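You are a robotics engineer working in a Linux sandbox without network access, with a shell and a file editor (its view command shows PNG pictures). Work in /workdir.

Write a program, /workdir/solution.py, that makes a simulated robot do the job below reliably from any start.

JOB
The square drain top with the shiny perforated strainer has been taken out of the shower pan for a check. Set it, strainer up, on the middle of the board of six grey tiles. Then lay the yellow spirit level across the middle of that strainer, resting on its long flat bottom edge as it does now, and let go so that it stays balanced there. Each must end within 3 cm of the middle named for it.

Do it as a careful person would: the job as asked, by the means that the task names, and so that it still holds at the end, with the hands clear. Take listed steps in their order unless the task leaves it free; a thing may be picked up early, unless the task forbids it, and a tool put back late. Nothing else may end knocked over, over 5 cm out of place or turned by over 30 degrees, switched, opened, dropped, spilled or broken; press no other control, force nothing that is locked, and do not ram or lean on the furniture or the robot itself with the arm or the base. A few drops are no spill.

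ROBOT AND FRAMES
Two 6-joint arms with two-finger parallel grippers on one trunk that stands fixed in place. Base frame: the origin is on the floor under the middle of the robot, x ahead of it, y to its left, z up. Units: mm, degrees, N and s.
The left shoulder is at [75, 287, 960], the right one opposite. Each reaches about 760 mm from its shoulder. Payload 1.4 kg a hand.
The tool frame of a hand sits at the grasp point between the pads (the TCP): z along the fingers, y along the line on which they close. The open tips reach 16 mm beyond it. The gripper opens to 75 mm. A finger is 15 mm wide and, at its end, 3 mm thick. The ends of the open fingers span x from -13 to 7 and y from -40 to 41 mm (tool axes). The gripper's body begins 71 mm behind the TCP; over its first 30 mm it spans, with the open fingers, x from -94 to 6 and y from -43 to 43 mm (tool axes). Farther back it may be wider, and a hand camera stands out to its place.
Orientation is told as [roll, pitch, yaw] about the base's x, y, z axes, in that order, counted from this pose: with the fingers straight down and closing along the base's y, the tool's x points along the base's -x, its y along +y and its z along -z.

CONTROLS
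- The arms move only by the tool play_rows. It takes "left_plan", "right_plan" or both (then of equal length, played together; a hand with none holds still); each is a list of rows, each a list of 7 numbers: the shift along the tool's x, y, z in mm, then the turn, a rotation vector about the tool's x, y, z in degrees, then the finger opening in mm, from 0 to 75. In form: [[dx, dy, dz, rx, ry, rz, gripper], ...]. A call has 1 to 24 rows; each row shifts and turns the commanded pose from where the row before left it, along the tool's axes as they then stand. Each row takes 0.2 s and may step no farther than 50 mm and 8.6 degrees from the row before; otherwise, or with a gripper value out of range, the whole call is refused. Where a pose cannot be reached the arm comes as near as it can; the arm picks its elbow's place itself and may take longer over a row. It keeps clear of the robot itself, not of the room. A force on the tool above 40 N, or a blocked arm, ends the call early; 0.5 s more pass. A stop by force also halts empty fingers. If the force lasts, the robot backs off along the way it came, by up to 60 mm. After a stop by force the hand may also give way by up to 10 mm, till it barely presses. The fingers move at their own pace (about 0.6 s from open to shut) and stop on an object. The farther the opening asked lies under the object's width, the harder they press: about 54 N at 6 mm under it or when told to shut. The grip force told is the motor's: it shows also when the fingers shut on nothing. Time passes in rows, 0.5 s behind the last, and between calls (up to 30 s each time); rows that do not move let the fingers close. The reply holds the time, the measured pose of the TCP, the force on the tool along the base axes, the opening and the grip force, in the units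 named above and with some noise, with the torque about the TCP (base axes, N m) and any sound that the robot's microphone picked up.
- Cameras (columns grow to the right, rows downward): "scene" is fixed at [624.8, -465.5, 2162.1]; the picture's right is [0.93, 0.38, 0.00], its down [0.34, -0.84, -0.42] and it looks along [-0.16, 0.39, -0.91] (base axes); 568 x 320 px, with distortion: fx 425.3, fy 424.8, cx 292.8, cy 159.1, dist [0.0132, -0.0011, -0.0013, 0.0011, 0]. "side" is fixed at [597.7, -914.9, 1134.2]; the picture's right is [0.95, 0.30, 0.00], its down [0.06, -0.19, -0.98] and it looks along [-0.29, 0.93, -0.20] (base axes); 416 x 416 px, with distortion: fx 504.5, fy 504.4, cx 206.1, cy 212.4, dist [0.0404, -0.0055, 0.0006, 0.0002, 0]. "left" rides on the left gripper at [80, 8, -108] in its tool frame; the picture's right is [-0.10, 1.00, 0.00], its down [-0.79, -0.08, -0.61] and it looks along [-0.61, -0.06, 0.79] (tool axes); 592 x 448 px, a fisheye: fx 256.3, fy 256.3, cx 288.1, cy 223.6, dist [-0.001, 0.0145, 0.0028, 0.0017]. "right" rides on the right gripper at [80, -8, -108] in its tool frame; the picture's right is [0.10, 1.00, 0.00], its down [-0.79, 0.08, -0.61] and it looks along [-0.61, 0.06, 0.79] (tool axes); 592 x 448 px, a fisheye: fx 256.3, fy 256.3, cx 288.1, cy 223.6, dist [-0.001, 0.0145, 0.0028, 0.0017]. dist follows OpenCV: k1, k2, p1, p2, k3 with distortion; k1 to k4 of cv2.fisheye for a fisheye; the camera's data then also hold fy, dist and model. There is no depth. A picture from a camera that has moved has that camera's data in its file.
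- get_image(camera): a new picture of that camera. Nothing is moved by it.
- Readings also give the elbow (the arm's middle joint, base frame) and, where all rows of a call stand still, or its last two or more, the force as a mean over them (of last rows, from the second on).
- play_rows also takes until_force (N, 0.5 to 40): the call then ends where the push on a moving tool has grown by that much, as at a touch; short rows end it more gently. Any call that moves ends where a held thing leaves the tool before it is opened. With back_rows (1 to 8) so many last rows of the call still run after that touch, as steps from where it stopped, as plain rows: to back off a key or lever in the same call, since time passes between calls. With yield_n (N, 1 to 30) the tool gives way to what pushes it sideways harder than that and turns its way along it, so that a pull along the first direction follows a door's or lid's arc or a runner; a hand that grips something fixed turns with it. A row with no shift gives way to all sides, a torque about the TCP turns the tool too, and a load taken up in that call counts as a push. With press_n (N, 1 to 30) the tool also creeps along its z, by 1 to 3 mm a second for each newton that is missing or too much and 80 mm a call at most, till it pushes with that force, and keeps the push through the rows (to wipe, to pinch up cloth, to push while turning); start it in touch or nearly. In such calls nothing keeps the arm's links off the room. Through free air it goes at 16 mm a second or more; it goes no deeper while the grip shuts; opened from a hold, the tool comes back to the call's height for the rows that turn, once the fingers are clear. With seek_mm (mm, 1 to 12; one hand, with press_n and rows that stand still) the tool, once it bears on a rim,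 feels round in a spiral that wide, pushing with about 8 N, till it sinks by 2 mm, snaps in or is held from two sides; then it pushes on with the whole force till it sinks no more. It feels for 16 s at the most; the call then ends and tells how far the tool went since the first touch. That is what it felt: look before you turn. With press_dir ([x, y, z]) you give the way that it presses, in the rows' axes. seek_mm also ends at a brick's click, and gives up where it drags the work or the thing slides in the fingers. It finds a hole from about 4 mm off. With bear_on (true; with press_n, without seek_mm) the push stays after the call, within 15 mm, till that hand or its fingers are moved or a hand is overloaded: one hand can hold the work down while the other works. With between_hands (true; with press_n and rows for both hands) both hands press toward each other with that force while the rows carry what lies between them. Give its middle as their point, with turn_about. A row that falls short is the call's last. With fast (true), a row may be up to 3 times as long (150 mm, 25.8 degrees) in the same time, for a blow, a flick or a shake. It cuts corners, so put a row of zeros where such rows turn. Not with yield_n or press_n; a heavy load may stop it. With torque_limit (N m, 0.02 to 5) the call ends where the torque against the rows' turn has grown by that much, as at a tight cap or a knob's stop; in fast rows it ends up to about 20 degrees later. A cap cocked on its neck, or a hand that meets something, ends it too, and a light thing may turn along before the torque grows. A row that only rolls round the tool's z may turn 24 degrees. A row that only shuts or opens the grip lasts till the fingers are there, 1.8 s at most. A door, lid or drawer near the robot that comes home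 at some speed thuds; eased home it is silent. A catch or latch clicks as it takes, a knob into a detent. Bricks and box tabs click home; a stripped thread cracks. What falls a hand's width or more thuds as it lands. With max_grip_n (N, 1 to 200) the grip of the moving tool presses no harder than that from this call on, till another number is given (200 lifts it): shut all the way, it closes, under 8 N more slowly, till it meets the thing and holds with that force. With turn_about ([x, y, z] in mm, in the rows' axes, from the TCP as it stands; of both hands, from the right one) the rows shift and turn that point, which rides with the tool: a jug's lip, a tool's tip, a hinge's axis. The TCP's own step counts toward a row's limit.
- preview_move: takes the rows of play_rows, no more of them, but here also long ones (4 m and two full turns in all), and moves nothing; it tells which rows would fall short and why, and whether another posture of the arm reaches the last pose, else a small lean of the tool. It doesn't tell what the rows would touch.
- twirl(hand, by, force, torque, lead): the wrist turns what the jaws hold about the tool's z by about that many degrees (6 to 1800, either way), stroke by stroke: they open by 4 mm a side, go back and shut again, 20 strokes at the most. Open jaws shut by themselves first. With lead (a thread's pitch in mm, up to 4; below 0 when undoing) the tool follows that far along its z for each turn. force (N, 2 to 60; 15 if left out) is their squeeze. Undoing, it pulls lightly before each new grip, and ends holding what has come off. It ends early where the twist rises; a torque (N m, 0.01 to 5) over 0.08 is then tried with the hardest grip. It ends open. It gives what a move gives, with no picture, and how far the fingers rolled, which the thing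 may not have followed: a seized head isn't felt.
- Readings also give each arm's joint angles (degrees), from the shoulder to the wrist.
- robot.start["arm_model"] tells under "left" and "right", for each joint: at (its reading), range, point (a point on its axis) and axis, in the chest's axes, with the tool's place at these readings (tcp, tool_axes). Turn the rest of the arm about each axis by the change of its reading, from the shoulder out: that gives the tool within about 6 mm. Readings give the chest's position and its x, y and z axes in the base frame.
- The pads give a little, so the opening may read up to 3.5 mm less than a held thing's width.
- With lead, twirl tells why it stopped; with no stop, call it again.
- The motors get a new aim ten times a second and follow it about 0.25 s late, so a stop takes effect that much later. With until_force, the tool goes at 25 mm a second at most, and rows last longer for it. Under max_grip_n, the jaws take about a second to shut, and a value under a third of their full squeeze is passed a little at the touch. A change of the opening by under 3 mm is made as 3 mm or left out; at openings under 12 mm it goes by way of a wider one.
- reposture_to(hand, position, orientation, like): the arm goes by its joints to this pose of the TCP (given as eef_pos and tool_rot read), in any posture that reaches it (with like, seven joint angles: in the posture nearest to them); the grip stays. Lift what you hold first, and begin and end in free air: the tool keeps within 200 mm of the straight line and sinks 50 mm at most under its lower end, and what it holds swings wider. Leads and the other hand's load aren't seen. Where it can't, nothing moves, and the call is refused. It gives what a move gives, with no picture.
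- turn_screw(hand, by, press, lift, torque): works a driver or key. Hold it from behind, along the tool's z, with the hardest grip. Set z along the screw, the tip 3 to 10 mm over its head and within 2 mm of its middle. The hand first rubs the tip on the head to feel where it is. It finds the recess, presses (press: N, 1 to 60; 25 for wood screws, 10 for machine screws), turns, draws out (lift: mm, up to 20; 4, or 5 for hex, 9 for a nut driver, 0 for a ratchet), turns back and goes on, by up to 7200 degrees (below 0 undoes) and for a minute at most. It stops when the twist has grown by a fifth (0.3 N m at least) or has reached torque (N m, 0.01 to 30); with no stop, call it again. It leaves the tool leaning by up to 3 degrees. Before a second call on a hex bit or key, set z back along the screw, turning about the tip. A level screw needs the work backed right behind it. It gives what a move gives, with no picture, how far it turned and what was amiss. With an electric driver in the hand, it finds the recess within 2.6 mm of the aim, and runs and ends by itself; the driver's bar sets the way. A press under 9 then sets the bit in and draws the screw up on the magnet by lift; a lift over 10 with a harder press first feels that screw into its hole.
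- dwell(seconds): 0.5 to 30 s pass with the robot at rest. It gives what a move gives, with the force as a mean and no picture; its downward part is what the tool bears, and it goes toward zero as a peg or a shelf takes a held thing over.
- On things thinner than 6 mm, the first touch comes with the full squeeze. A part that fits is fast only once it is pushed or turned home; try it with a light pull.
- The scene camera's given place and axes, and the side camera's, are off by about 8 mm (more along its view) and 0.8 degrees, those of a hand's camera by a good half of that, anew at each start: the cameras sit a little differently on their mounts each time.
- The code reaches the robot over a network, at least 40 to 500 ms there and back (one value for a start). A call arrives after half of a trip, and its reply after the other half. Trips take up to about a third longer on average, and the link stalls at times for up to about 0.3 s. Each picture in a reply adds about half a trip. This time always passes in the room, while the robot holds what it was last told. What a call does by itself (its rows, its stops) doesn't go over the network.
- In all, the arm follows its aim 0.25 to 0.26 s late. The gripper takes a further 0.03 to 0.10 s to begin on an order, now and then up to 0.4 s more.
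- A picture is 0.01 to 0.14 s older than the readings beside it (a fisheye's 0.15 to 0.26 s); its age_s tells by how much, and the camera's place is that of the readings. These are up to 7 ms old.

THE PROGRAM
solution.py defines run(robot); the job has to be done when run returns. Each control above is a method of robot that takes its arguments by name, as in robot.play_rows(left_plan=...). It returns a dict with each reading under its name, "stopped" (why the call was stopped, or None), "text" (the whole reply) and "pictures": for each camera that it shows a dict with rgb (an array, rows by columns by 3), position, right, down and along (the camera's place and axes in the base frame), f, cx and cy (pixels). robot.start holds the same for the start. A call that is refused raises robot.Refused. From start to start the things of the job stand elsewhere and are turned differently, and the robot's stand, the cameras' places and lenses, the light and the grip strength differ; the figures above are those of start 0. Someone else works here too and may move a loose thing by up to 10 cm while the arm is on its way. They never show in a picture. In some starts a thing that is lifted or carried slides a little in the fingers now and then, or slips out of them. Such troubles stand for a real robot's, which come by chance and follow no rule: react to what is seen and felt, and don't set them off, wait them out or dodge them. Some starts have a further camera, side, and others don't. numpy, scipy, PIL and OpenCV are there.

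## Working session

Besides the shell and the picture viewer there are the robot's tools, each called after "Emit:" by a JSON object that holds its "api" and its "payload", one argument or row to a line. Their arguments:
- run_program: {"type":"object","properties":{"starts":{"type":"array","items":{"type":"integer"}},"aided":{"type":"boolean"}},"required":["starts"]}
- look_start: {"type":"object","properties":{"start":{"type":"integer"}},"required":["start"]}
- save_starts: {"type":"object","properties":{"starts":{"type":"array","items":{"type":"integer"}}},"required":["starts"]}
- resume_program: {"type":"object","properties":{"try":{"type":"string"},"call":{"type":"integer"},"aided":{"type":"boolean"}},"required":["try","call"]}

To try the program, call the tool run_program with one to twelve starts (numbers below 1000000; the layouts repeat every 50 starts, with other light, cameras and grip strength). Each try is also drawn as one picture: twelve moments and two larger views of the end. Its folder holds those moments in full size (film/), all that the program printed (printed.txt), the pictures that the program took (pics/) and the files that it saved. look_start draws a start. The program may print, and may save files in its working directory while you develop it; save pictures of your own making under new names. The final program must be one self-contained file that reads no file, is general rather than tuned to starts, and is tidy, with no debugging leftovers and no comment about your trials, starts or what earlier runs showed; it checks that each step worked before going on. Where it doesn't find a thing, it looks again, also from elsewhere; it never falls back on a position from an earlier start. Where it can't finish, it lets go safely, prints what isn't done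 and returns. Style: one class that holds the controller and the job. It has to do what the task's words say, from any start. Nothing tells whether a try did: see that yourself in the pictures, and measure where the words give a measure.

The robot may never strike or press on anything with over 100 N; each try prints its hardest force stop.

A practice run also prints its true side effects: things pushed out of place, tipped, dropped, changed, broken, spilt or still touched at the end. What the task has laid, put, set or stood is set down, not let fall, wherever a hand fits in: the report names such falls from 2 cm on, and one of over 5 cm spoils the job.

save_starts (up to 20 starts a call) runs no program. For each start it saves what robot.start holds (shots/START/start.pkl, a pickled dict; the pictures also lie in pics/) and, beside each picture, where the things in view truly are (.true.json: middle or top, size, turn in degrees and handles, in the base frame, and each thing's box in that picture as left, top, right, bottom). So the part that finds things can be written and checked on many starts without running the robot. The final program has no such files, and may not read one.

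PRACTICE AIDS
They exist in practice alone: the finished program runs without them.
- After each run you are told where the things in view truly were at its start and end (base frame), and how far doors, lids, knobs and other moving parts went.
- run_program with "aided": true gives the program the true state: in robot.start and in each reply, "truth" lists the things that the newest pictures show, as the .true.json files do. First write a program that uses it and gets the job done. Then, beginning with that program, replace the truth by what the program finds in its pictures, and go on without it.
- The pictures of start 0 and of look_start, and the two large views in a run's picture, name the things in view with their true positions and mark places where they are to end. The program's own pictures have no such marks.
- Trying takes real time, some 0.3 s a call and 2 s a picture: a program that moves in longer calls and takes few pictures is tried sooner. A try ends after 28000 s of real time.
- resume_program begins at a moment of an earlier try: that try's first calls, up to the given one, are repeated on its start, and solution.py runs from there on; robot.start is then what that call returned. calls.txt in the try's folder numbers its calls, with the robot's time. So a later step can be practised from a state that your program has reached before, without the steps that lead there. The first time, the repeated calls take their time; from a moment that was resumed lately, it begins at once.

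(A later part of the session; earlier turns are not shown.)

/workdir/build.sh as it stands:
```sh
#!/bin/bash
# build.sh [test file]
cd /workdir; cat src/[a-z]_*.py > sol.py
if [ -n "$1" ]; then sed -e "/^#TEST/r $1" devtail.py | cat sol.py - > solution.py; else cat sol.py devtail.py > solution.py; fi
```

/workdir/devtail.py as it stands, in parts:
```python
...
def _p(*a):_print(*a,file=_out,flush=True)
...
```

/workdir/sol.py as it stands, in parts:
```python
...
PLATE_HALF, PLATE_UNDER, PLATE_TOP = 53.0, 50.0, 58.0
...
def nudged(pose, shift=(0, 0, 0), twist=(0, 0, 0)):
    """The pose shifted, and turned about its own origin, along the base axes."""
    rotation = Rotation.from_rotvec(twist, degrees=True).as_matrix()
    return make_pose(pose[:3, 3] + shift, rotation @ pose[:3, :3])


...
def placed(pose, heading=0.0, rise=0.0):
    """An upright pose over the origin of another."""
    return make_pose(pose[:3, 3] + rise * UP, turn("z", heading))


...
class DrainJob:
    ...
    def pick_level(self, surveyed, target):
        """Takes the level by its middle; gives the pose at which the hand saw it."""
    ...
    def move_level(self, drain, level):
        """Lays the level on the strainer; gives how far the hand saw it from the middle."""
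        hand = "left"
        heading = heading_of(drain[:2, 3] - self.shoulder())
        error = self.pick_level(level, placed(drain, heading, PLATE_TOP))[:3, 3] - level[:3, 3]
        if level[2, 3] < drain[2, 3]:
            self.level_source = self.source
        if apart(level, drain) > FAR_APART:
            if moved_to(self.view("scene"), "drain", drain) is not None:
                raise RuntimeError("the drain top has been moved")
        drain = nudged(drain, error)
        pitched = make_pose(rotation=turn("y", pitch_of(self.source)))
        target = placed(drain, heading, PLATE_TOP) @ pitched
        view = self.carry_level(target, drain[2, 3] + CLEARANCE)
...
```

```bash
cd /workdir && cat src/d_fit.py src/e_outlines.py; cat t32.py; cat devtail.py
```

```text
# ---------------------------------------------------------------- fit of a thing's outline

def edge(corners, kind, inside, spacing=5.0):
    """Probes along a polyline: rows of point, direction, a point on the inner side, and kind."""
    rows = []
    corners = np.asarray(corners, float)
    for start, end in zip(corners, corners[1:]):
        length = np.linalg.norm(end - start)
        count = max(1, round(length / spacing))
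        for part in (np.arange(count) + 0.5) / count:
            rows.append(np.r_[start + part * (end - start), (end - start) / length, inside, kind])
    return rows


def edge_candidates(view, pixels, normals, kinds, reach):
    """For each probe, the offsets along its normal of the clearest edges, and their weights.

    An edge has to be sharp and to part two broad regions, which a fine texture does not.
    """
    offsets = np.arange(-reach - 6, reach + 6.1, 0.5)
    lines = pixels[:, None] + offsets[:, None] * normals[:, None]
    sideways = 1.2 * normals[:, None, ::-1] * [1, -1]
    rgb, yellow = (np.mean([sample(view[name], lines + k * sideways) for k in (-1, 0, 1)], axis=0)
                   for name in ("rgb", "yellow"))

    def contrast(span):
        step = np.r_[-np.ones(span), 0, np.ones(span)] / span
        brightness = correlate1d(rgb.mean(axis=2), abs(step) / 2, axis=1)
        change = correlate1d(rgb, step, axis=1) / (brightness[..., None] + 60)
        light, hue = change.mean(axis=2), correlate1d(yellow, step, axis=1)
        colour = np.sqrt(np.mean(change ** 2, axis=2) + hue ** 2)
        return np.stack([light, -2 * hue, 2 * hue, colour])[kinds, np.arange(len(kinds))]

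    sharp = contrast(2)
    before, here, after = sharp[:, 11:-13], sharp[:, 12:-12], sharp[:, 13:-11]
    clear = sample(view["clear"], lines, cv2.BORDER_CONSTANT)[:, 12:-12] > 0.9
    peaks = np.minimum(here, contrast(10)[:, 12:-12])
    peaks *= (here > before) & (here >= after) & (peaks > 0.015) & clear
    between = 0.25 * (after - before) / np.maximum(2 * here - before - after, 1e-6)
    places = offsets[12:-12] + np.clip(between, -0.5, 0.5)
    best = np.argsort(-peaks, axis=1)[:, :5]
    peaks, places = (np.take_along_axis(table, best, 1) for table in (peaks, places))
    return places, peaks / (peaks + 0.06 + 0.3 * peaks[:, :1])


def fit(view, outline, guess, shift_doubt, twist_doubt, axes=np.eye(3)):
    """The pose near `guess` that lays an outline on the picture's edges, and each probe's score.

    `outline` gives the probes in the thing's frame for a camera's place in that frame. The
    doubts are standard deviations along and about the columns of `axes`.
    """
    doubt = np.r_[np.broadcast_to(shift_doubt, 3), np.broadcast_to(twist_doubt, 3)]
    scatter = np.random.default_rng(0).normal(size=(160, 6))
    scatter[0] = 0

    def posed(state):
        return nudged(guess, axes @ (state * doubt)[:3], axes @ (state * doubt)[3:])

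    state = np.zeros(6)
    for reach, spread, widths in FIT_STAGES:
        pose = posed(state)
        eye = carry(np.linalg.inv(pose), view["pose"][:3, 3])
        probes = np.reshape(outline(eye), (-1, 10))
        pixels = project(view, carry(pose, probes[:, :3]))
        across = np.linalg.norm(np.cross(unit(probes[:, :3] - eye), probes[:, 3:6]), axis=1)
        seen = (map_coordinates(view["clear"], pixels.T[::-1], order=0) > 0) & (across > 0.2)
        if seen.sum() < 15:
            return guess, np.zeros(1)
        probes, pixels = probes[seen], pixels[seen]
        along = project(view, carry(pose, probes[:, :3] + 0.5 * probes[:, 3:6])) - pixels
        normals = unit(along)[:, ::-1] * [1, -1]
        inward = np.sum((project(view, carry(pose, probes[:, 6:9])) - pixels) * normals, axis=1)
        normals[inward > 0] *= -1
        places, weights = edge_candidates(view, pixels, normals, probes[:, 9].astype(int), reach)
        moves = [project(view, carry(posed(state + step), probes[:, :3])) - pixels
                 for step in 0.01 * np.eye(6)]
        slopes = np.sum(np.multiply(moves, normals), axis=2).T / 0.01
        steps = spread * scatter[:160 if spread else 1]
        for width in np.repeat(widths, 2):
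            misses = places - (steps @ slopes.T)[..., None]
            likes = weights * np.exp(-0.5 * (misses / width) ** 2)
            pulls = likes / (likes.sum(axis=2, keepdims=True) + 0.1) / (4 * width ** 2)
            stiffness = (slopes.T * pulls.sum(axis=2)[:, None]) @ slopes + np.eye(6)
            force = np.sum(pulls * places, axis=2) @ slopes - state
            steps = np.linalg.solve(stiffness, force[..., None])[..., 0]
        scores = likes.max(axis=2)
        winner = np.argmax(scores.sum(axis=1) - 0.5 * np.sum((state + steps) ** 2, axis=1))
        state = state + steps[winner]
    return posed(state), scores[winner]


def locate(view, name, guess, shift_doubt, twist_doubt, axes=np.eye(3)):
    """The best of several fits that begin around `guess`, and how well it fits."""
    doubt = np.r_[np.broadcast_to(shift_doubt, 3), np.broadcast_to(twist_doubt, 3)]
    starts = np.random.default_rng(0).normal(size=(5 + int(doubt.max()) // 3, 6))
    best = (-np.inf, guess, 0.0)
    for start in (np.zeros(6), *starts, *-starts):
        begin = nudged(guess, axes @ (start * doubt)[:3], axes @ (start * doubt)[3:])
        pose, scores = fit(view, OUTLINES[name], begin,
                           np.minimum(doubt[:3], 7), np.minimum(doubt[3:], 3), axes)
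        off = np.ravel(np.array(difference(guess, pose)) @ axes) / doubt
        merit = np.sum(scores - CHANCE_FIT) - 0.3 * off @ off
        if merit > best[0]:
            best = (merit, pose, scores.mean())
    return best[1:]


# ---------------------------------------------------------------- outlines

FINGER = np.array([[-39.4, 0, -34.2], [-2.5, -1.6, 9], [6.4, -1, 10.8], [9, 0.5, 12],
                   [9.5, 5.4, -16.7], [11, 20.7, -56]])
SQUARE = np.array([[1, -1], [1, 1], [-1, 1], [-1, -1], [1, -1]])


def at_height(points, z):
    return np.column_stack([points, np.full(len(points), z)])


def fingers(gap):
    """Corners of the two fingers, as a hand camera sees them, in the tool frame."""
    return [(FINGER + (0, gap / 2, 0)) * (1, side, 1) for side in (-1, 1)]


def finger_outline(gap):
    return [probe for finger in fingers(gap)
            for probe in edge(finger, DARKER, finger[[0, 2, 4]].mean(axis=0), 3.5)]


def drain_outline(eye):
    """The plate's rim, the part of the stub that the plate leaves in sight, and the holes."""
    probes = []
    corners, middle, above = SQUARE * PLATE_HALF, PLATE_TOP * UP, eye[2] > PLATE_TOP + 25
    facing = [np.dot(a + b, eye[:2]) > 2 * PLATE_HALF ** 2 for a, b in zip(corners, corners[1:])]
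    for k in range(4):
        if facing[k] and above:
            seam = at_height(SQUARE[k:k + 2] * STRAINER_HALF, STRAINER_UNDER)
            probes += edge(seam, DARKER, middle, 4)
        elif facing[k] or above:
            probes += edge(at_height(corners[k:k + 2], PLATE_TOP), OTHER, middle, 4 if above else 6)
        if facing[k]:
            probes += edge(at_height(corners[k:k + 2], PLATE_UNDER), OTHER, UP, 6)
        if facing[k] != facing[k - 1]:
            probes += edge([(*corners[k], PLATE_UNDER), (*corners[k], PLATE_TOP)], OTHER, UP, 3)
    half = np.arccos(min(1, STUB_RADIUS / (np.hypot(*eye[:2]) + 1e-9))) + 1e-3
    angles = np.arctan2(eye[1], eye[0]) + np.linspace(-half, half, 21)
    foot = at_height(STUB_RADIUS * np.column_stack([np.cos(angles), np.sin(angles)]), 0)
    path = [foot[0] + PLATE_UNDER * UP, *foot, foot[-1] + PLATE_UNDER * UP]
    for probe in edge(path, DARKER, 25 * UP, 2.5):
        rise = (PLATE_UNDER - 2 - probe[2]) / max(eye[2] - probe[2], 1e-3)
        if np.abs(probe[:2] + rise * (eye[:2] - probe[:2])).max() > PLATE_HALF:
            probes.append(probe)
    if eye[2] - PLATE_TOP > 0.4 * np.hypot(*eye[:2]):
        for hole in HOLES:
            rim = at_height(SQUARE * HOLE_HALF + hole, PLATE_TOP)
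            probes += edge(rim, DARKER, (*hole, PLATE_TOP), 7)
    return probes


def level_outline(eye):
    """The level's yellow silhouette and the white patches on its top."""
    probes = []
    for end in (-1, 1):
        patch = (35 * end, 0, LEVEL_TOP)
        for side in (-1, 1):
            ridge = LEVEL_RIDGE * (end, side, 1)
            silhouette = ridge if side * eye[1] < 14 else ridge * (1, 0.9, 0)
            probes += edge(silhouette, YELLOWER, silhouette[1] * (1, 0, 1), 4)
            probes += edge([(x * end, 7.6 * side, LEVEL_TOP) for x in (22, 42)], PALER, patch, 5)
        z = 0 if end * eye[0] > LEVEL_HALF else LEVEL_RIDGE[0, 2]
        probes += edge([(end * LEVEL_HALF, y, z) for y in (-5, 5)], YELLOWER, 20 * UP, 1.3)
        for x in (18, 52.7):
            probes += edge([(end * x, y, LEVEL_TOP) for y in (-3, 3)], PALER, patch, 1)
    return probes


OUTLINES = {"drain": drain_outline, "level": level_outline}
CORNERS = {
    "drain": [(*corner, z) for corner in SQUARE * PLATE_HALF for z in (PLATE_UNDER, PLATE_TOP)]
    + [turn("z", angle) @ (STUB_RADIUS, 0, 0) for angle in range(0, 360, 30)],
    "level": [LEVEL_RIDGE[0] * (*corner, up) for corner in SQUARE for up in (0, 1)]
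    + [(x, y, z) for x in np.linspace(-70, 70, 7) for y in (-11, 11) for z in (0, LEVEL_TOP)],
}


def shade(view, points, margin=4):
    """Marks what lies behind these base-frame points as hidden."""
    hull = cv2.convexHull(np.int32(project(view, points)))
    cv2.fillConvexPoly(view["clear"], hull, 0)
    cv2.polylines(view["clear"], [hull], True, 0, 2 * margin)


# ---------------------------------------------------------------- the things on the bench

def find_things(view, strictness):
    """Poses, at guessed heights, of those things that show clearly."""
    view, found = dict(view, clear=view["clear"].copy()), {}
    for name, base_z in (("level", BENCH_Z + 30), ("drain", BENCH_Z + 10), ("board", BENCH_Z)):
        pose, match = search(view, name, WORK_MIDDLE, WORK_REACH, base_z)
        if match > strictness * LEAST_MATCH[name]:
            found[name] = pose
            if name in CORNERS:
                shade(view, carry(pose, CORNERS[name]), 1)
    return found


def stack_up(views, poses):
    """Poses of the board, the drain top and the level, each at the height of what it stands on."""
    stack = {"board": poses["board"]}
    for name in ("drain", "level"):
        pose = lowered(views[name], name, poses[name], BENCH_Z)
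        for support, under in stack.items():
            raised = lowered(views[name], name, pose, under[2, 3] + PATTERNS[support]["top"])
            if np.all(abs(offset_in(under, raised)[:2]) < SUPPORT_HALF[support]):
                pose = raised
        stack[name] = pose
    level, _ = search_near(views["level"], "level", stack["level"], 24)
    return stack["board"], stack["drain"], level


def lowered(view, name, pose, base_z):
    """The pose at another height that shows a thing's top at the same place in the picture."""
    sight = carry(pose, PATTERNS[name]["top"] * UP) - view["pose"][:3, 3]
    return nudged(pose, sight * (base_z - pose[2, 3]) / sight[2])


def moved_to(view, name, pose):
    """The pose at which a thing shows now if it has been moved from this one, or else None."""
    now, match = search(view, name, pose[:2, 3], 130, pose[2, 3])
    _, old_match = search_near(view, name, pose, 6)
    clearly = match > max(0.9 * LEAST_MATCH[name], old_match + 0.08)
    return now if clearly and apart(now, pose) > 12 else None


def level_on_board(view):
    """Whether the level shows over the board's middle, at the height of the strainer."""
    level, match = search(view, "level", WORK_MIDDLE, WORK_REACH, BENCH_Z + BOARD_TOP + PLATE_TOP)
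    shade(view, carry(level, CORNERS["level"]), 1)
    shade(view, carry(nudged(level, -PLATE_TOP * UP), CORNERS["drain"]), 1)
    board, board_match = search(view, "board", level[:2, 3], 130, BENCH_Z)
    seen = match > LEAST_MATCH["level"] and board_match > FAINT * LEAST_MATCH["board"]
    return seen and apart(level, board) < 30
from dv import *
import json
class R:pass
r=R();r.start=pickle.load(open('shots/0/start.pkl','rb'));j=DrainJob(r);sh=j.shoulder()
L=[]
for s in range(30):
    d=json.load(open(glob.glob(f'shots/{s}/pics/*scene*.true.json')[0]));d=d if isinstance(d,list) else d.get('things',d);c={t['name']:np.array(t['centre'][:2]) for t in d}
    L.append([c[NM[k]] for k in NM])
L=np.array(L,float);o=L[:,1]-(530,-220)
print('world board',(L[:,0]-o).min(0),(L[:,0]-o).max(0),'level',(L[:,2]-o).min(0),(L[:,2]-o).max(0))
print('board radius',np.sort(np.linalg.norm(L[:,0]-sh,axis=1))[-6:],'level radius',np.sort(np.linalg.norm(L[:,2]-sh,axis=1))[[0,1,-3,-2,-1]])
print('room of target by radius (rows) and lean 20..55')
for rad in range(500,621,20):
    t=make_pose(np.r_[sh+rad*turn('z',-33)[:2,0],881.5],turn('z',-33));print(rad,np.round([j.leeway('left',[t@top_grip(l-4,-15,40)]) for l in range(20,56,5)]))
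print('room of source by x and lean')
for x,y in((280,300),(300,400),(320,300),(334,404),(400,230),(545,316),(545,480),(580,500)):
    t=make_pose((x,y,800));print(x,y,np.round([j.leeway('left',[t@top_grip(l,*GRIP_LOOK),t@top_grip(l),t@top_grip(l-4,-15,40)]) for l in range(20,56,5)]))


# ======== development wrapper ========
import pickle as _pk, traceback as _tb, os as _os
np.set_printoptions(precision=1,suppress=True,linewidth=170)
_out=open('dev.txt','w');_print=print
def _p(*a):_print(*a,file=_out,flush=True)
def print(*a):_p('>>',*a);_print(*a)
_NM={'board':'tiled sample board','drain':'square drain top','level':'torpedo level'}
_R=[None]
class _Rob:
    def __init__(s,r):
        s._r=r;s.start=r.start;s.Refused=r.Refused;s.log=[('start',r.start)];s.truth={};s._t(r.start);s.n=0
    def _t(s,rep):
        for t in rep.get('truth',[]):
            if t['name'] in _NM.values():
                o=s.truth.get(t['name'])
                if o is not None and rep.get('taken') and (np.abs(np.subtract(o['centre'],t['centre'])).max()>1.5 or abs(o['tilt']-t['tilt'])>1):
                    _p('   ~',t['name'][:6],t['centre'],t['yaw'],'tilt',t['tilt'])
                if o is None or rep.get('taken'):s.truth[t['name']]=t
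    def __getattr__(s,k):
        f=getattr(s._r,k)
        def g(**kw):
            rep=f(**kw);s.n+=1;s.log.append((k,rep));s._t(dict(rep,taken=k=='get_image'));return rep
        return g
_locate,_search=locate,search
def locate(v,name,g,*a,**k):
    p,q=_locate(v,name,g,*a,**k);r=_R[0];t=r.truth.get(_NM[name]);h={'board':12,'drain':29,'level':21.5}[name]
    r.log.append(('fit',dict(name=name,pose=p,q=q,guess=g,cam=v['pose'],clear=np.packbits(v['clear']>.5))))
    _p(f'  FIT#{r.n} {name} q{q:.2f}',p[:3,3],f'yaw {heading_of(p[:3,0]):.0f} up',np.degrees(p[:2,2]),'d',p[:3,3]-g[:3,3],*(('e',carry(p,h*UP)-t['centre']) if t else ()))
    return p,q
def search(v,name,m,reach,*a,**k):
    p,q=_search(v,name,m,reach,*a,**k);_p(f'  SEARCH#{_R[0].n} {name} r{np.max(reach):.0f} m{q:.2f}',p[:3,3],f'{heading_of(p[:3,0]):.0f}');return p,q
class _Dev(DrainJob):
    def play(s,hand,poses,*a,**k):
        try: super().play(hand,poses,*a,**k)
        finally:
            T=s.tool(hand);A=s.aim[hand]
            _p(f"#{s.robot.n} t{s.state['time']} {hand[0]} n{len(poses)}",T[:3,3],'err',T[:3,3]-A[:3,3],rotation_vector(T[:3,:3]@A[:3,:3].T),'gap',s.gap(hand),'F',s.state[hand+'_wrist_force'],'q',s.joints(hand).round().astype(int))
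    def survey(s):
        r=super().survey();o=''
        for n,p in zip(_NM,r):
            t=s.robot.truth.get(_NM[n]);o+=f' {n} {p[:3,3]} {heading_of(p[:3,0]):.0f}'+(f" e{p[:2,3]-t['centre'][:2]}" if t else '')
        _p('SURVEY',o);return r
    def plan_pinch(s,*a):
        r=super().plan_pinch(*a);_p('  plan',r);return r
    def plan_grip(s,*a):
        r=super().plan_grip(*a);_p('  plan',r[1]);return r
    def move_level(s,*a):
        r=super().move_level(*a);_p('  laid',round(r,1));return r
_Job=_Dev
#TEST
def run(robot):
    r=_R[0]=_Rob(robot)
    try: _Job(r).run()
    except Exception: print(_tb.format_exc())
    finally:
        _pk.dump(r.log,open('log.pkl','wb'))
```

```bash
cd /workdir && python t32.py; cat g.sh; ./g.sh 011_start12 | head -120
```

```text
world board [386. -18.] [484. 132.] level [384. 230.] [496. 431.]
board radius [499.2 501.9 504.4 506.6 513.6 532.4] level radius [293.1 326.1 485.4 486.4 508.8]
room of target by radius (rows) and lean 20..55
500 [-5. 12. 18. 22. 25. 28. 30. 33.]
520 [-16.  -3.  13.  18.  22.  25.  28.  31.]
540 [-26. -14.  -2.  14.  19.  23.  26.  28.]
560 [-37. -24. -12.   4.  15.  20.  23.  26.]
580 [-47. -35. -23. -10.   8.  16.  20.  23.]
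600 [-58. -46. -33. -21.  -9.  10.  16.  20.]
620 [-68. -56. -44. -32. -19.  -7.  11.  17.]
room of source by x and lean
280 300 [ 25.  20.  15.  11.   6.   1.  -9. -21.]
300 400 [33. 29. 25. 20. 16. 12.  7.  3.]
320 300 [33. 28. 23. 18. 13.  8.  3. -3.]
334 404 [36. 36. 32. 27. 22. 18. 13.  9.]
400 230 [35. 37. 39. 38. 33. 28. 23. 18.]
545 316 [18. 22. 25. 28. 31. 33. 35. 37.]
545 480 [ 9. 16. 20. 23. 26. 29. 31. 33.]
580 500 [-19.  -8.  10.  16.  20.  23.  26.  29.]
#!/bin/bash
# g.sh run pattern from,to
grep -hE "${2:-held|FIT|>>|~|plan}" runs/$1/dev.txt | sed -n "${3:-1,\$}p" | sed -E 's/ +/ /g; s/\[ /[/g; s/ \]/]/g; s/\.0\b//g; s/np.float64//g' | cut -c1-${4:-120}
 NOTE plan ((8.474388835112942), (75, 5))
 NOTE plan ((3.1240097550159476), (45, 5))
 FIT#7 drain q0.95 [526.6 -226.5 801.5] yaw 78 up [-2.2 2.7] d [-21. -12.3 1.5] e [-4.5 -5.2 1.5]
 FIT#9 drain q0.97 [523.2 -222.3 802.] yaw 78 up [-2.3 2.6] d [-3.4 4.2 0.5] e [-7.9 -1. 2.]
 FIT#13 drain q0.97 [524.5 -221.7 803.6] yaw 78 up [-2.3 2.4] d [1.2 0.6 1.6] e [-6.7 -0.5 3.5]
 FIT#16 drain q0.91 [525.6 -220.3 803.1] yaw 77 up [-2.3 2.4] d [1.1 1.5 -0.5] e [-5.6 0.9 3.]
 ~ square [530, -221, 873] -91 tilt 3
 FIT#21 drain q0.87 [524.5 -224.4 850.3] yaw 78 up [-3.9 4.7] d [-2.7 -3. 1.2] e [-7.5 -1. 6.2]
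>> Setback: the right arm was stopped: stopped in row 7 (right hand): the held thing left the tool; the commanded pose i
 ~ square [498, -162, 829] -108 tilt 0
 NOTE plan ((8.474388835112942), (75, 5))
 NOTE plan ((-4.058243553399697), (50, 8))
 FIT#31 drain q0.93 [515.2 -160.1 788.] yaw 57 up [-0.3 7.6] d [-0.2 -4.3 -12.] e [17. 5.7 -12.3]
 FIT#35 drain q0.84 [524.8 -152.5 790.5] yaw 57 up [-0.5 5.8] d [9.6 7.6 2.6] e [26.5 12.4 -9.6]
 FIT#38 drain q0.78 [522.1 -152.7 788.3] yaw 57 up [0.4 6.5] d [-2.7 -0.1 -2.2] e [24.3 12.7 -11.9]
 ~ square [505, -145, 829] -104 tilt 0
 FIT#42 drain q0.67 [515.2 -149.8 795.8] yaw 56 up [1.5 9.5] d [-6.8 2.9 7.5] e [11. -0. -4.6]
 ~ square [500, -145, 846] -105 tilt 15
 FIT#47 drain q0.75 [513.8 -146.4 825.6] yaw 59 up [2.9 13.1] d [3. 4.3 -4.5] e [15.2 5.2 7.8]
>> Setback: the right hand does not get to its place.
 ~ square [506, -148, 829] -107 tilt 0
 ~ tiled [458, 267, 812] 92 tilt 0
 ~ torped [387, 435, 821] 2 tilt 0
 NOTE plan ((8.663513037292685), (85, 5))
 NOTE plan ((-3.5484069586421985), (55, 5))
 FIT#67 drain q0.89 [519.5 -145.6 789.9] yaw 58 up [-0.1 6.] d [-4. -3.9 -10.1] e [13.4 5.5 -10.3]
 FIT#71 drain q0.76 [510.9 -146.7 797.5] yaw 58 up [0.3 6.9] d [-8.6 -1.2 7.6] e [5. 4.7 -2.7]
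 FIT#74 drain q0.88 [506.2 -147.9 801.6] yaw 57 up [-1.9 3.6] d [-4.6 -1.2 4.2] e [-0.7 1.9 1.5]
 FIT#77 drain q0.92 [500.3 -147.6 803.8] yaw 60 up [-2.5 1.4] d [-6. 0.4 2.1] e [-7. 1.2 3.7]
 ~ square [503, -147, 870] -107 tilt 6
 FIT#82 drain q0.90 [498.8 -151.2 846.7] yaw 60 up [-2.5 5.7] d [-1.6 -3.8 -0.8] e [-5.4 -1.3 5.5]
 ~ square [456, 271, 857] -76 tilt 7
 FIT#86 drain q0.86 [453.4 277.6 843.6] yaw 90 up [1.4 3.1] d [3.3 7.7 -0.7] e [-1.9 8.2 15.5]
 ~ square [449, 266, 857] -76 tilt 7
 FIT#91 drain q0.91 [448.5 271. 843.2] yaw 90 up [2. 3.] d [0.3 0.7 -0.1] e [0.6 6.5 15.1]
 ~ square [448, 265, 852] -75 tilt 0
 NOTE plan (10, 20)
 FIT#105 level q0.98 [384.3 428.8 798.5] yaw -3 up [1.7 -0.1] d [-13. -15.4 -1.5] e [-2.1 -6.2 -1.]
 FIT#108 level q0.99 [389.2 432.6 798.1] yaw -3 up [1.2 -0.3] d [3.6 3.9 -0.4] e [2.6 -2.5 -1.4]
 FIT#112 level q1.00 [390. 434.6 796.7] yaw -3 up [1.3 -0.6] d [-0.1 2.2 -1.4] e [3.5 -0.6 -2.8]
>> Setback: the left arm was stopped: stopped in row 1 (left hand): the force on the tool passed its limit at 40 N (the 
 ~ torped [396, 462, 810] 0 tilt 90
 NOTE plan (10, 20)
 FIT#127 level q0.51 [403.1 451.5 806.2] yaw -2 up [3.2 -3.8] d [1.7 -9.1 6.2] e [8.3 -11.9 17.6]
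>> Setback: the level is not where it was.
 NOTE plan (10, 20)
 FIT#131 level q0.52 [389. 445.5 801.3] yaw -6 up [-2.2 1.4] d [-12.4 -15.1 1.3] e [-7.8 -16. 12.8]
>> Setback: the level is not where it was.
 NOTE plan (10, 20)
 FIT#135 level q0.54 [379.2 446.2 812.] yaw -6 up [-0.4 2.3] d [-22.2 -14.4 12.] e [-16.9 -14.9 23.5]
>> Setback: the level is not where it was.
 NOTE plan (10, 20)
 FIT#139 level q0.52 [393. 439.9 787.7] yaw -6 up [1.6 6.2] d [-8.4 -20.7 -12.3] e [-2.4 -19.8 -0.9]
>> Setback: the level is not where it was.
 NOTE plan (10, 20)
 FIT#143 level q0.52 [368.1 448.3 811.6] yaw -6 up [-4.7 1.7] d [-33.4 -12.3 11.6] e [-29.7 -13.1 23.1]
>> Setback: the level is not where it was.
 NOTE plan (10, 20)
 FIT#147 level q0.51 [421.1 445.8 789.2] yaw -3 up [2.4 -2.4] d [19.6 -14.8 -10.8] e [26. -17.1 0.7]
>> Setback: the level is not where it was.
 NOTE plan (10, 20)
 FIT#151 level q0.52 [421.5 438.6 787.1] yaw -5 up [3.1 4.4] d [20. -22. -12.9] e [26.7 -21.8 -1.5]
>> Setback: the level is not where it was.
 NOTE plan (10, 20)
 FIT#155 level q0.53 [400.6 448.1 813.7] yaw -3 up [6.7 0.6] d [-0.8 -12.5 13.7] e [7.1 -13.7 25.]
>> Setback: the level is not where it was.
>> Not done.
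```

```bash
cd /workdir && ./g.sh 011_start12 '.' 22,75 200; ls runs/011_start12 runs/011_start12/film; sed -n 45,64p runs/011_start12/calls.txt | cut -c1-200
```

```text
#18 t42.1 r n3 [482.2 -258.6 888.2] err [-1.5 0.2 -10.6] [0.4 2.2 -0.2] gap 10.4 F [3.5, -1.2, -7.2] q [-18 40 133 -69 29 77]
#19 t43 r n1 [482.8 -258.7 897.9] err [-1.6 0.4 -13.2] [0.4 3.1 -0.6] gap 10.4 F [2.9, -1.3, -5.7] q [-18 38 133 -69 29 77]
#20 t44.1 r n1 [483.5 -259.8 903.5] err [-0.9 -0.5 -10.3] [0.4 2.2 -0.9] gap 10.4 F [0.3, 1, -5] q [-18 39 133 -72 28 78]
 ~ square [530, -221, 873] -91 tilt 3
 FIT#21 drain q0.87 [524.5 -224.4 850.3] yaw 78 up [-3.9 4.7] d [-2.7 -3. 1.2] e [-7.5 -1. 6.2]
#22 t46.8 r n19 [475.1 -167.2 908.] err [0. 0. 0.] [0. 0. 0.] gap 0 F [1.1, -0.3, -0.1] q [-4 39 132 -73 31 79]
>> Setback: the right arm was stopped: stopped in row 7 (right hand): the held thing left the tool; the commanded pose is now the measured one.
#23 t48.9 r n7 [439.9 -217.1 908.7] err [0.2 0.8 -3.8] [0.2 0.7 -0.3] gap 0 F [2.7, 1.9, -5] q [-14 35 139 -72 22 76]
#24 t50.8 r n6 [438.5 -219.1 1017.6] err [-1.2 -1.2 -4.9] [0.4 1.1 -0.3] gap 0 F [0.5, 0.7, -2.7] q [-13 6 126 -8 26 56]
#26 t60.4 r n41 [205.9 -550.8 1013.3] err [0.7 1. -3.8] [0.4 0. -0.3] gap 0 F [0.3, -0.7, -1] q [-60 5 91 74 90 0]
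 ~ square [498, -162, 829] -108 tilt 0
 NOTE match level 0.92 [422. 304. 830.]
 NOTE match drain 0.98 [512. -154. 810.]
 NOTE match board 0.93 [500. 94. 800.]
SURVEY board 0.00 [500. 94. 800.] 76 e[16. 6.] drain 0.00 [515.4 -155.8 800.] 60 e[17.4 6.2] level 0.00 [430.1 309.2 800.] 0 e[9.1 7.2]
 NOTE plan ((8.474388835112942), (75, 5))
 NOTE plan ((-4.058243553399697), (50, 8))
#29 t76.5 r n39 [426.1 -265.9 986.] err [0.7 -2.9 2.5] [-0.6 -0.7 -0.6] gap 33.9 F [2.2, -1.4, 0.4] q [-21 6 129 -2 27 48]
#30 t78 r n4 [427.9 -264.5 912.6] err [2.5 -1.5 4.1] [-0.5 -0.6 -0.5] gap 33.9 F [2.3, -0.2, 3.9] q [-22 28 141 -55 20 67]
 FIT#31 drain q0.93 [515.2 -160.1 788.] yaw 57 up [-0.3 7.6] d [-0.2 -4.3 -12.] e [17. 5.7 -12.3]
#32 t81.2 r n6 [435. -238.7 849.7] err [-3.4 0.3 1.6] [0.5 0.4 -0.2] gap 33.9 F [-3.7, 0.5, 3.2] q [-16 37 140 -56 27 58]
#33 t82.2 r n1 [441.4 -240.8 849.6] err [-2.9 -0.1 -1.] [0.4 0.5 -0.1] gap 33.9 F [-1.1, 0.6, -3] q [-16 37 138 -55 28 57]
#34 t83.2 r n1 [441.1 -240.1 849.1] err [-2.7 0.2 -4.1] [0.3 1. -0.] gap 33.9 F [0.6, -1.3, -0.2] q [-16 37 138 -55 28 57]
 FIT#35 drain q0.84 [524.8 -152.5 790.5] yaw 57 up [-0.5 5.8] d [9.6 7.6 2.6] e [26.5 12.4 -9.6]
#36 t85.1 r n4 [470.2 -212.4 856.1] err [-2.2 -0.4 2.1] [-0.3 0.1 0.1] gap 33.9 F [-2.2, 0.1, 2.9] q [-11 40 134 -62 32 65]
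#37 t86 r n1 [470.7 -212.1 850.4] err [-1.1 -0.6 2.6] [-0.2 -0.1 0.] gap 33.9 F [-2.2, 0.1, 3.6] q [-11 42 134 -63 32 66]
 FIT#38 drain q0.78 [522.1 -152.7 788.3] yaw 57 up [0.4 6.5] d [-2.7 -0.1 -2.2] e [24.3 12.7 -11.9]
#39 t87.8 r n3 [488.2 -192.7 848.8] err [0.6 -4.1 4.8] [-0.1 -0.8 -0.5] gap 33.9 F [-1.3, -0.3, -1.7] q [-7 43 130 -62 36 68]
#40 t88.7 r n1 [488.9 -189.2 848.7] err [3.1 -4.2 6.8] [0. -1.3 -0.5] gap 33.9 F [-2.5, -0.4, 1.5] q [-6 43 130 -61 36 68]
#41 t89.6 r n1 [488.9 -189.2 848.6] err [5.5 -4.2 8.8] [-0. -2. -0.6] gap 34.2 F [2.9, -1.6, -0.3] q [-6 43 130 -61 36 68]
 ~ square [505, -145, 829] -104 tilt 0
 FIT#42 drain q0.67 [515.2 -149.8 795.8] yaw 56 up [1.5 9.5] d [-6.8 2.9 7.5] e [11. -0. -4.6]
#43 t96.4 r n4 [490.9 -186.6 860.8] err [7.5 -1.6 21.] [0.7 -4. 0.6] gap 11.6 F [0.6, 0.2, 4.2] q [-6 42 130 -62 35 68]
#44 t97.5 r n2 [486.8 -189.5 875.] err [3.2 -1.6 4.1] [0.1 -1.6 0.] gap 10.4 F [2.7, 1.5, -4.5] q [-6 35 130 -47 37 66]
#45 t98.7 r n2 [485.8 -189.4 876.8] err [-2.1 -1.6 -11.1] [-0.4 1.7 -0.8] gap 10.1 F [2.3, 0.1, 0.1] q [-6 34 130 -45 37 66]
#46 t99.8 r n2 [488.1 -189.9 884.7] err [-5.2 -2. -18.4] [-0.7 3.5 -1.3] gap 10.1 F [-1.1, 0.8, -5.6] q [-6 34 129 -46 37 66]
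 ~ square [500, -145, 846] -105 tilt 15
 FIT#47 drain q0.75 [513.8 -146.4 825.6] yaw 59 up [2.9 13.1] d [3. 4.3 -4.5] e [15.2 5.2 7.8]
#48 t103.9 r n15 [530.1 11.8 890.8] err [31.2 -30. -14.6] [-2.3 0.1 -8.5] gap 10.4 F [-6.6, -10.7, 2.8] q [18 55 100 -58 41 82]
#49 t105.2 r n3 [505.7 39.3 891.3] err [37. -25.5 -10.4] [-2. -1.1 -9.9] gap 10.4 F [-2.6, -4.4, 1.1] q [21 56 99 -58 38 84]
#50 t106.1 r n1 [466.9 65. 889.6] err [-1.8 0.2 -7.9] [-1.1 1.4 -0.9] gap 10.1 F [-2.7, -1.5, -1.2] q [24 57 97 -55 30 86]
>> Setback: the right hand does not get to its place.
#51 t110.2 r n17 [485.2 -195.1 883.8] err [-2.1 0.7 -13.7] [-0.3 2.4 -0.5] gap 10.1 F [1, 0.4, -4.5] q [-7 36 132 -57 36 72]
#52 t111.1 r n1 [485.4 -195.8 889.5] err [-2.2 0.4 -13.8] [-0.5 2.7 -0.4] gap 10.1 F [-0.2, 0.6, -4] q [-7 35 133 -58 37 73]
#53 t112.2 r n2 [484.8 -195.3 875.2] err [-2.9 0.7 -8.8] [-0.8 1.9 -0.6] gap 10.1 F [-2.7, -0.2, 1.1] q [-7 39 133 -63 37 73]
#54 t113.7 r n4 [484.9 -195.5 869.5] err [-2.8 0.5 -4.5] [-0.4 1.3 -0.5] gap 10.1 F [-3.5, -0.2, 2.7] q [-7 40 133 -66 37 74]
#55 t115.3 r n4 [485. -194.8 867.4] err [-2.7 1.2 3.4] [-0.1 -0.1 -0.] gap 10.1 F [-4.2, -0.1, 4.7] q [-7 42 133 -69 36 74]
#56 t116.8 r n4 [485.9 -194.5 865.5] err [-1.8 1.5 11.5] [0.4 -1.7 1.] gap 10.1 F [-3, 0.1, 4.7] q [-8 44 132 -72 35 75]
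#57 t118.3 r n4 [486.2 -196. 867.7] err [-1.5 -0. -1.8] [0.5 0.6 0.3] gap 34.2 F [1.9, -0.4, -4.1] q [-8 42 132 -68 36 75]
#58 t119.4 r n2 [487.1 -195. 869.2] err [-0.3 -0.5 1.9] [0. 0.5 -0.2] gap 34.2 F [0.2, 0.1, 1.5] q [-8 43 132 -71 36 74]
#59 t121.5 r n7 [446.5 -239. 873.6] err [0.3 1. -2.2] [0.2 0.5 -0.4] gap 34.2 F [2.9, 0.8, -4.7] q [-16 39 140 -71 27 70]
#60 t123.5 r n6 [443.1 -240.3 981.4] err [-3.1 -0.3 -4.4] [0.5 0.8 -0.2] gap 34.2 F [-0.2, -0.5, -2.1] q [-16 7 131 -13 32 56]
#62 t133.4 r n42 [204.8 -550.5 1014.] err [-0.4 1.3 -3.1] [0.6 0.4 -0.4] gap 34.2 F [0.1, 0.3, -2.7] q [-60 5 90 75 90 0]
 ~ square [506, -148, 829] -107 tilt 0
runs/011_start12:
calls.txt
dev.txt
film
film.png
log.pkl
pics
printed.txt
solution.py

runs/011_start12/film:
00_0s.png
01_24s.png
02_47s.png
03_78s.png
04_104s.png
05_123s.png
06_153s.png
07_179s.png
08_211s.png
09_257s.png
10_292s.png
11_342s.png
45 98.7 s play_rows
46 99.8 s play_rows
47 99.9 s get_image
48 103.9 s play_rows
49 105.2 s play_rows
50 106.1 s play_rows
51 110.2 s play_rows
52 111.1 s play_rows
53 112.2 s play_rows
54 113.7 s play_rows
55 115.3 s play_rows
56 116.8 s play_rows
57 118.3 s play_rows
58 119.4 s play_rows
59 121.5 s play_rows
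60 123.5 s play_rows
61 129.1 s play_rows
62 133.4 s play_rows
63 133.6 s get_image
64 144.9 s play_rows
```

```bash
cd /workdir && for d in runs/01[5-9]_*; do echo -n "$(basename $d): "; grep -hE "^  plan [0-9]+$" $d/dev.txt | tr -d '\n'; echo; done | awk '{$1=$1};1' | grep -E "plan (30|35|40)"; cat summ.py
```

```text
016_start107: plan 30
017_start115: plan 35
017_start153: plan 30
017_start159: plan 20 plan 20 plan 20 plan 25 plan 20 plan 20 plan 25 plan 25 plan 30 plan 20 plan 30 plan 35 plan 25 plan 20 plan 25 plan 25
018_start115: plan 30
018_start126: plan 35
018_start203: plan 30
019_start157: plan 30
019_start208: plan 25 plan 25 plan 25 plan 25 plan 25 plan 25 plan 25 plan 25 plan 25 plan 25 plan 25 plan 25 plan 25 plan 30 plan 25 plan 25
import sys,glob,re
for pat in sys.argv[1:]:
  for r in sorted(glob.glob(f'runs/{pat}*'),key=lambda r:(r[:8],int(r.split('start')[1].split('_')[0]))):
    t=open(r+'/dev.txt').read()
    q={n:[float(x) for x in re.findall(r'FIT#\d+ %s q([\d.]+)'%n,t)] for n in('drain','level')}
    sb=[re.sub(r'stopped in row.*?: |the |; .*|arm was stopped: ','',s) for s in re.findall(r'>> Setback: (.*)\.',t)]
    print(r[5:].ljust(14),'q',[min(v or [0]) for v in q.values()],'laid',*re.findall(r'laid (.*)',t),'T',re.findall(r' t([\d.]+) ',t)[-1],sb,'' if '>> Done' in t else 'NOT DONE')
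```

```bash
cd /workdir && python - <<'E'
p='src/f_job.py';s=open(p).read()
old='''        error = self.pick_level(level, placed(drain, heading, PLATE_TOP))[:3, 3] - level[:3, 3]
'''
new='''        target = placed(nudged(drain, self.scene_error), heading, PLATE_TOP)
        error = self.pick_level(level, target)[:3, 3] - level[:3, 3]
'''
assert old in s
open(p,'w').write(s.replace(old,new))
E
cat > tmp/test4.py <<'E'
class _T(_Dev):
    def plan_grip(s,*a):
        r=super().plan_grip(*a);_p('  forced 40');return r[0],40
_Job=_T
E
./build.sh tmp/test4.py; awk 'length>100' sol.py; python -m pyflakes sol.py 2>&1 | head
```

```text
python3.13: No module named pyflakes
```

Emit:
{"api": "run_program", "payload": {
  "starts": [253,176,165],
  "aided": true
}}

```text
start 253: the program ran to its end; ended at 201 s after 102 calls; force stops 0; side effects: none; picture: runs/020_start253/film.png
truly, at the start (base frame, mm): square drain top middle [580.0, -220.0, 829.0], turned -90.0 degrees; tiled sample board middle [485.0, 12.0, 812.0], turned 177.0 degrees; torpedo level middle [456.0, 303.0, 821.0], turned 0.0 degrees; cement board middle [530.0, -705.0, 806.0], turned -90.0 degrees; chrome strainer middle [580.0, -220.0, 856.0], turned -90.0 degrees
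truly, at the end (base frame, mm): square drain top middle [495.0, 12.0, 852.0], turned -66.0 degrees; tiled sample board middle [485.0, 12.0, 812.0], turned 177.0 degrees; torpedo level middle [506.0, 1.0, 903.0], turned -34.0 degrees; cement board middle [530.0, -705.0, 806.0], turned -90.0 degrees
truly, parts that move: gauge power button slides from 0 (shut) to 2 (open) mm: -0 at the start, -0 to -0 on the way, -0 at the end
Done: the drain top stands on the board, with the level across its strainer.

start 176: the program ran to its end; ended at 223 s after 97 calls; force stops 0; side effects: none; picture: runs/020_start176/film.png
truly, at the start (base frame, mm): square drain top middle [580.0, -270.0, 829.0], turned -90.0 degrees; tiled sample board middle [489.0, -15.0, 812.0], turned -32.0 degrees; torpedo level middle [486.0, 241.0, 821.0], turned 0.0 degrees; chrome strainer middle [580.0, -270.0, 856.0], turned -90.0 degrees; cement board middle [530.0, -755.0, 806.0], turned -90.0 degrees
truly, at the end (base frame, mm): square drain top middle [487.0, -14.0, 852.0], turned -59.0 degrees; tiled sample board middle [489.0, -15.0, 812.0], turned -32.0 degrees; torpedo level middle [492.0, -17.0, 903.0], turned -38.0 degrees; cement board middle [530.0, -755.0, 806.0], turned -90.0 degrees
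truly, parts that move: gauge power button slides from 0 (shut) to 2 (open) mm: -0 at the start, -0 to -0 on the way, -0 at the end
Done: the drain top stands on the board, with the level across its strainer.

start 165: the program ran to its end; ended at 201 s after 93 calls; force stops 0; side effects: none; picture: runs/020_start165/film.png
truly, at the start (base frame, mm): square drain top middle [580.0, -170.0, 829.0], turned -90.0 degrees; tiled sample board middle [519.0, 86.0, 812.0], turned 77.0 degrees; torpedo level middle [545.0, 316.0, 821.0], turned 0.0 degrees; cement board middle [530.0, -655.0, 806.0], turned -90.0 degrees; chrome strainer middle [580.0, -170.0, 856.0], turned -90.0 degrees
truly, at the end (base frame, mm): square drain top middle [519.0, 90.0, 852.0], turned -64.0 degrees; tiled sample board middle [519.0, 86.0, 812.0], turned 77.0 degrees; torpedo level middle [526.0, 89.0, 903.0], turned -25.0 degrees; cement board middle [530.0, -655.0, 806.0], turned -90.0 degrees; direction switch middle [486.0, -805.0, 827.0], slid to 0.0 (shut 0.0, open 14.0); cordless driver middle [470.0, -886.0, 826.0], turned 6.0 degrees
truly, parts that move: direction switch slides from 0 (shut) to 14 (open) mm: 0 at the start, 0 to 0 on the way, 0 at the end; gauge power button slides from 0 (shut) to 2 (open) mm: -0 at the start, -0 to -0 on the way, -0 at the end
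Done: the drain top stands on the board, with the level across its strainer.
```

```bash
cd /workdir && python summ.py 020; ./g.sh 020_start253 'FIT|>>|~|plan|laid|SURVEY' 8,60 150
```

```text
020_start165   q [0.34, 0.46] laid 4.9 T 200.6 [] 
020_start176   q [0.35, 0.39] laid 4.5 T 221.8 [] 
020_start253   q [0.35, 0.34] laid 10.8 T 200.5 [] 
 FIT#21 drain q0.44 [579.2 -219.8 799.4] yaw 77 up [4.4 -3.2] d [0.3 1.5 0.4] e [1.4 -1.4 -0.7]
 ~ square [579, -222, 872] -90 tilt 4
 FIT#26 drain q0.45 [575.5 -223.6 845.3] yaw 74 up [7.2 -0.7] d [-3.6 -3.4 -2.1] e [0.1 -1.9 2.1]
 ~ square [582, -217, 877] -90 tilt 4
 FIT#29 drain q0.43 [578.5 -218.2 849.9] yaw 74 up [6.6 -0.5] d [-0.2 0. -0.] e [-0.2 -1.5 1.7]
 ~ square [485, 15, 873] -65 tilt 7
 FIT#37 drain q0.41 [484.1 11.3 846.8] yaw 97 up [0.6 3.3] d [-0. -0. -0.1] e [-0.6 -2. 2.8]
 FIT#37 drain q0.41 [484.3 11.4 846.6] yaw 97 up [0.7 3.5] d [0.1 0.1 -0.2] e [-0.4 -1.8 2.6]
 ~ square [495, 12, 852] -65 tilt 0
SURVEY board [482. 1. 800.] 178 e[-3. -11.] drain [491.5 3. 823.5] 12 e[-3.5 -9.] level [454. 290.1 800.] 0 e[-2. -12.9]
 plan 30
 FIT#53 level q0.56 [458.6 300.2 805.] yaw -0 up [-0.6 1.1] d [4.6 10.1 5.] e [2.4 -2.4 5.5]
 FIT#58 level q0.53 [460.8 302.2 801.5] yaw -0 up [-1.4 1.4] d [2.2 1.2 -3.5] e [4.2 -0.3 2.]
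 ~ torped [457, 303, 867] 0 tilt 0
 FIT#67 level q0.45 [460. 301.3 850.5] yaw -1 up [-2.5 0.1] d [-2.7 -2.3 2.5] e [2. -1.7 5.]
 ~ torped [556, 148, 863] -19 tilt 1
 FIT#74 level q0.43 [554.7 144.3 846.] yaw -19 up [-1.8 -0.3] d [-2.4 1.8 -0.7] e [-2. -3.8 4.5]
 ~ torped [558, 144, 924] -19 tilt 2
 FIT#78 level q0.39 [555.6 144.7 908.7] yaw -19 up [-1.9 -0.6] d [-2.6 2.7 0.1] e [-3.1 0.4 6.1]
 FIT#78 level q0.37 [560.9 141. 908.9] yaw -19 up [-1. 0.4] d [2.6 -1. 0.4] e [2.5 -2.9 6.4]
 ~ torped [520, 92, 924] -34 tilt 3
 FIT#81 level q0.38 [514.5 90.9 907.6] yaw -34 up [-0.3 1.9] d [-1.9 0.8 -0.3] e [-5.7 -0.4 5.1]
 FIT#81 level q0.38 [514.6 90.8 907.7] yaw -34 up [-0.4 1.8] d [-1.8 0.8 -0.2] e [-5.6 -0.5 5.2]
 FIT#81 drain q0.39 [499.7 -1.7 825.4] yaw 12 up [-1.8 2.4] d [1.5 -17.8 0.5] e [3.7 -12.5 2.4]
 ~ torped [502, 5, 924] -34 tilt 2
 FIT#86 level q0.36 [495.8 3.7 903.2] yaw -34 up [-3.1 -2.3] d [-0.3 0.3 -4.4] e [-7.4 -2.1 0.6]
 FIT#86 level q0.34 [492.8 5.7 902.9] yaw -34 up [-2.7 -1.1] d [-3.3 2.3 -4.7] e [-10.2 0.3 0.4]
 FIT#86 drain q0.38 [502.4 -0.6 825.4] yaw 13 up [-1.9 3.2] d [2.7 1.1 -0.1] e [6.4 -11. 2.3]
 ~ torped [506, 4, 915] -34 tilt 7
 FIT#89 level q0.35 [501.8 0.7 894.7] yaw -35 up [-2.2 2.2] d [1.7 -1.7 0.2] e [-5. -2.4 1.2]
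 FIT#89 level q0.34 [500.6 1.6 894.4] yaw -35 up [-2.5 2.3] d [0.6 -0.8 -0.1] e [-6.3 -1.5 0.8]
 FIT#89 drain q0.35 [504.5 0.8 825.7] yaw 13 up [-2.2 3.] d [2.1 1.4 0.3] e [8.4 -9.6 2.6]
 ~ torped [506, 1, 903] -34 tilt 0
 FIT#99 level q0.43 [506.9 1.3 889.4] yaw -34 up [-3. -1.] d [4.7 1.2 5.6] e [-0.2 -0. 7.9]
 FIT#99 drain q0.38 [500.6 5.6 827.6] yaw 13 up [-1.9 1.5] d [-3.9 4.7 1.9] e [4.6 -5.7 4.6]
 laid 10.8
>> Done: the drain top stands on the board, with the level across its strainer.
```

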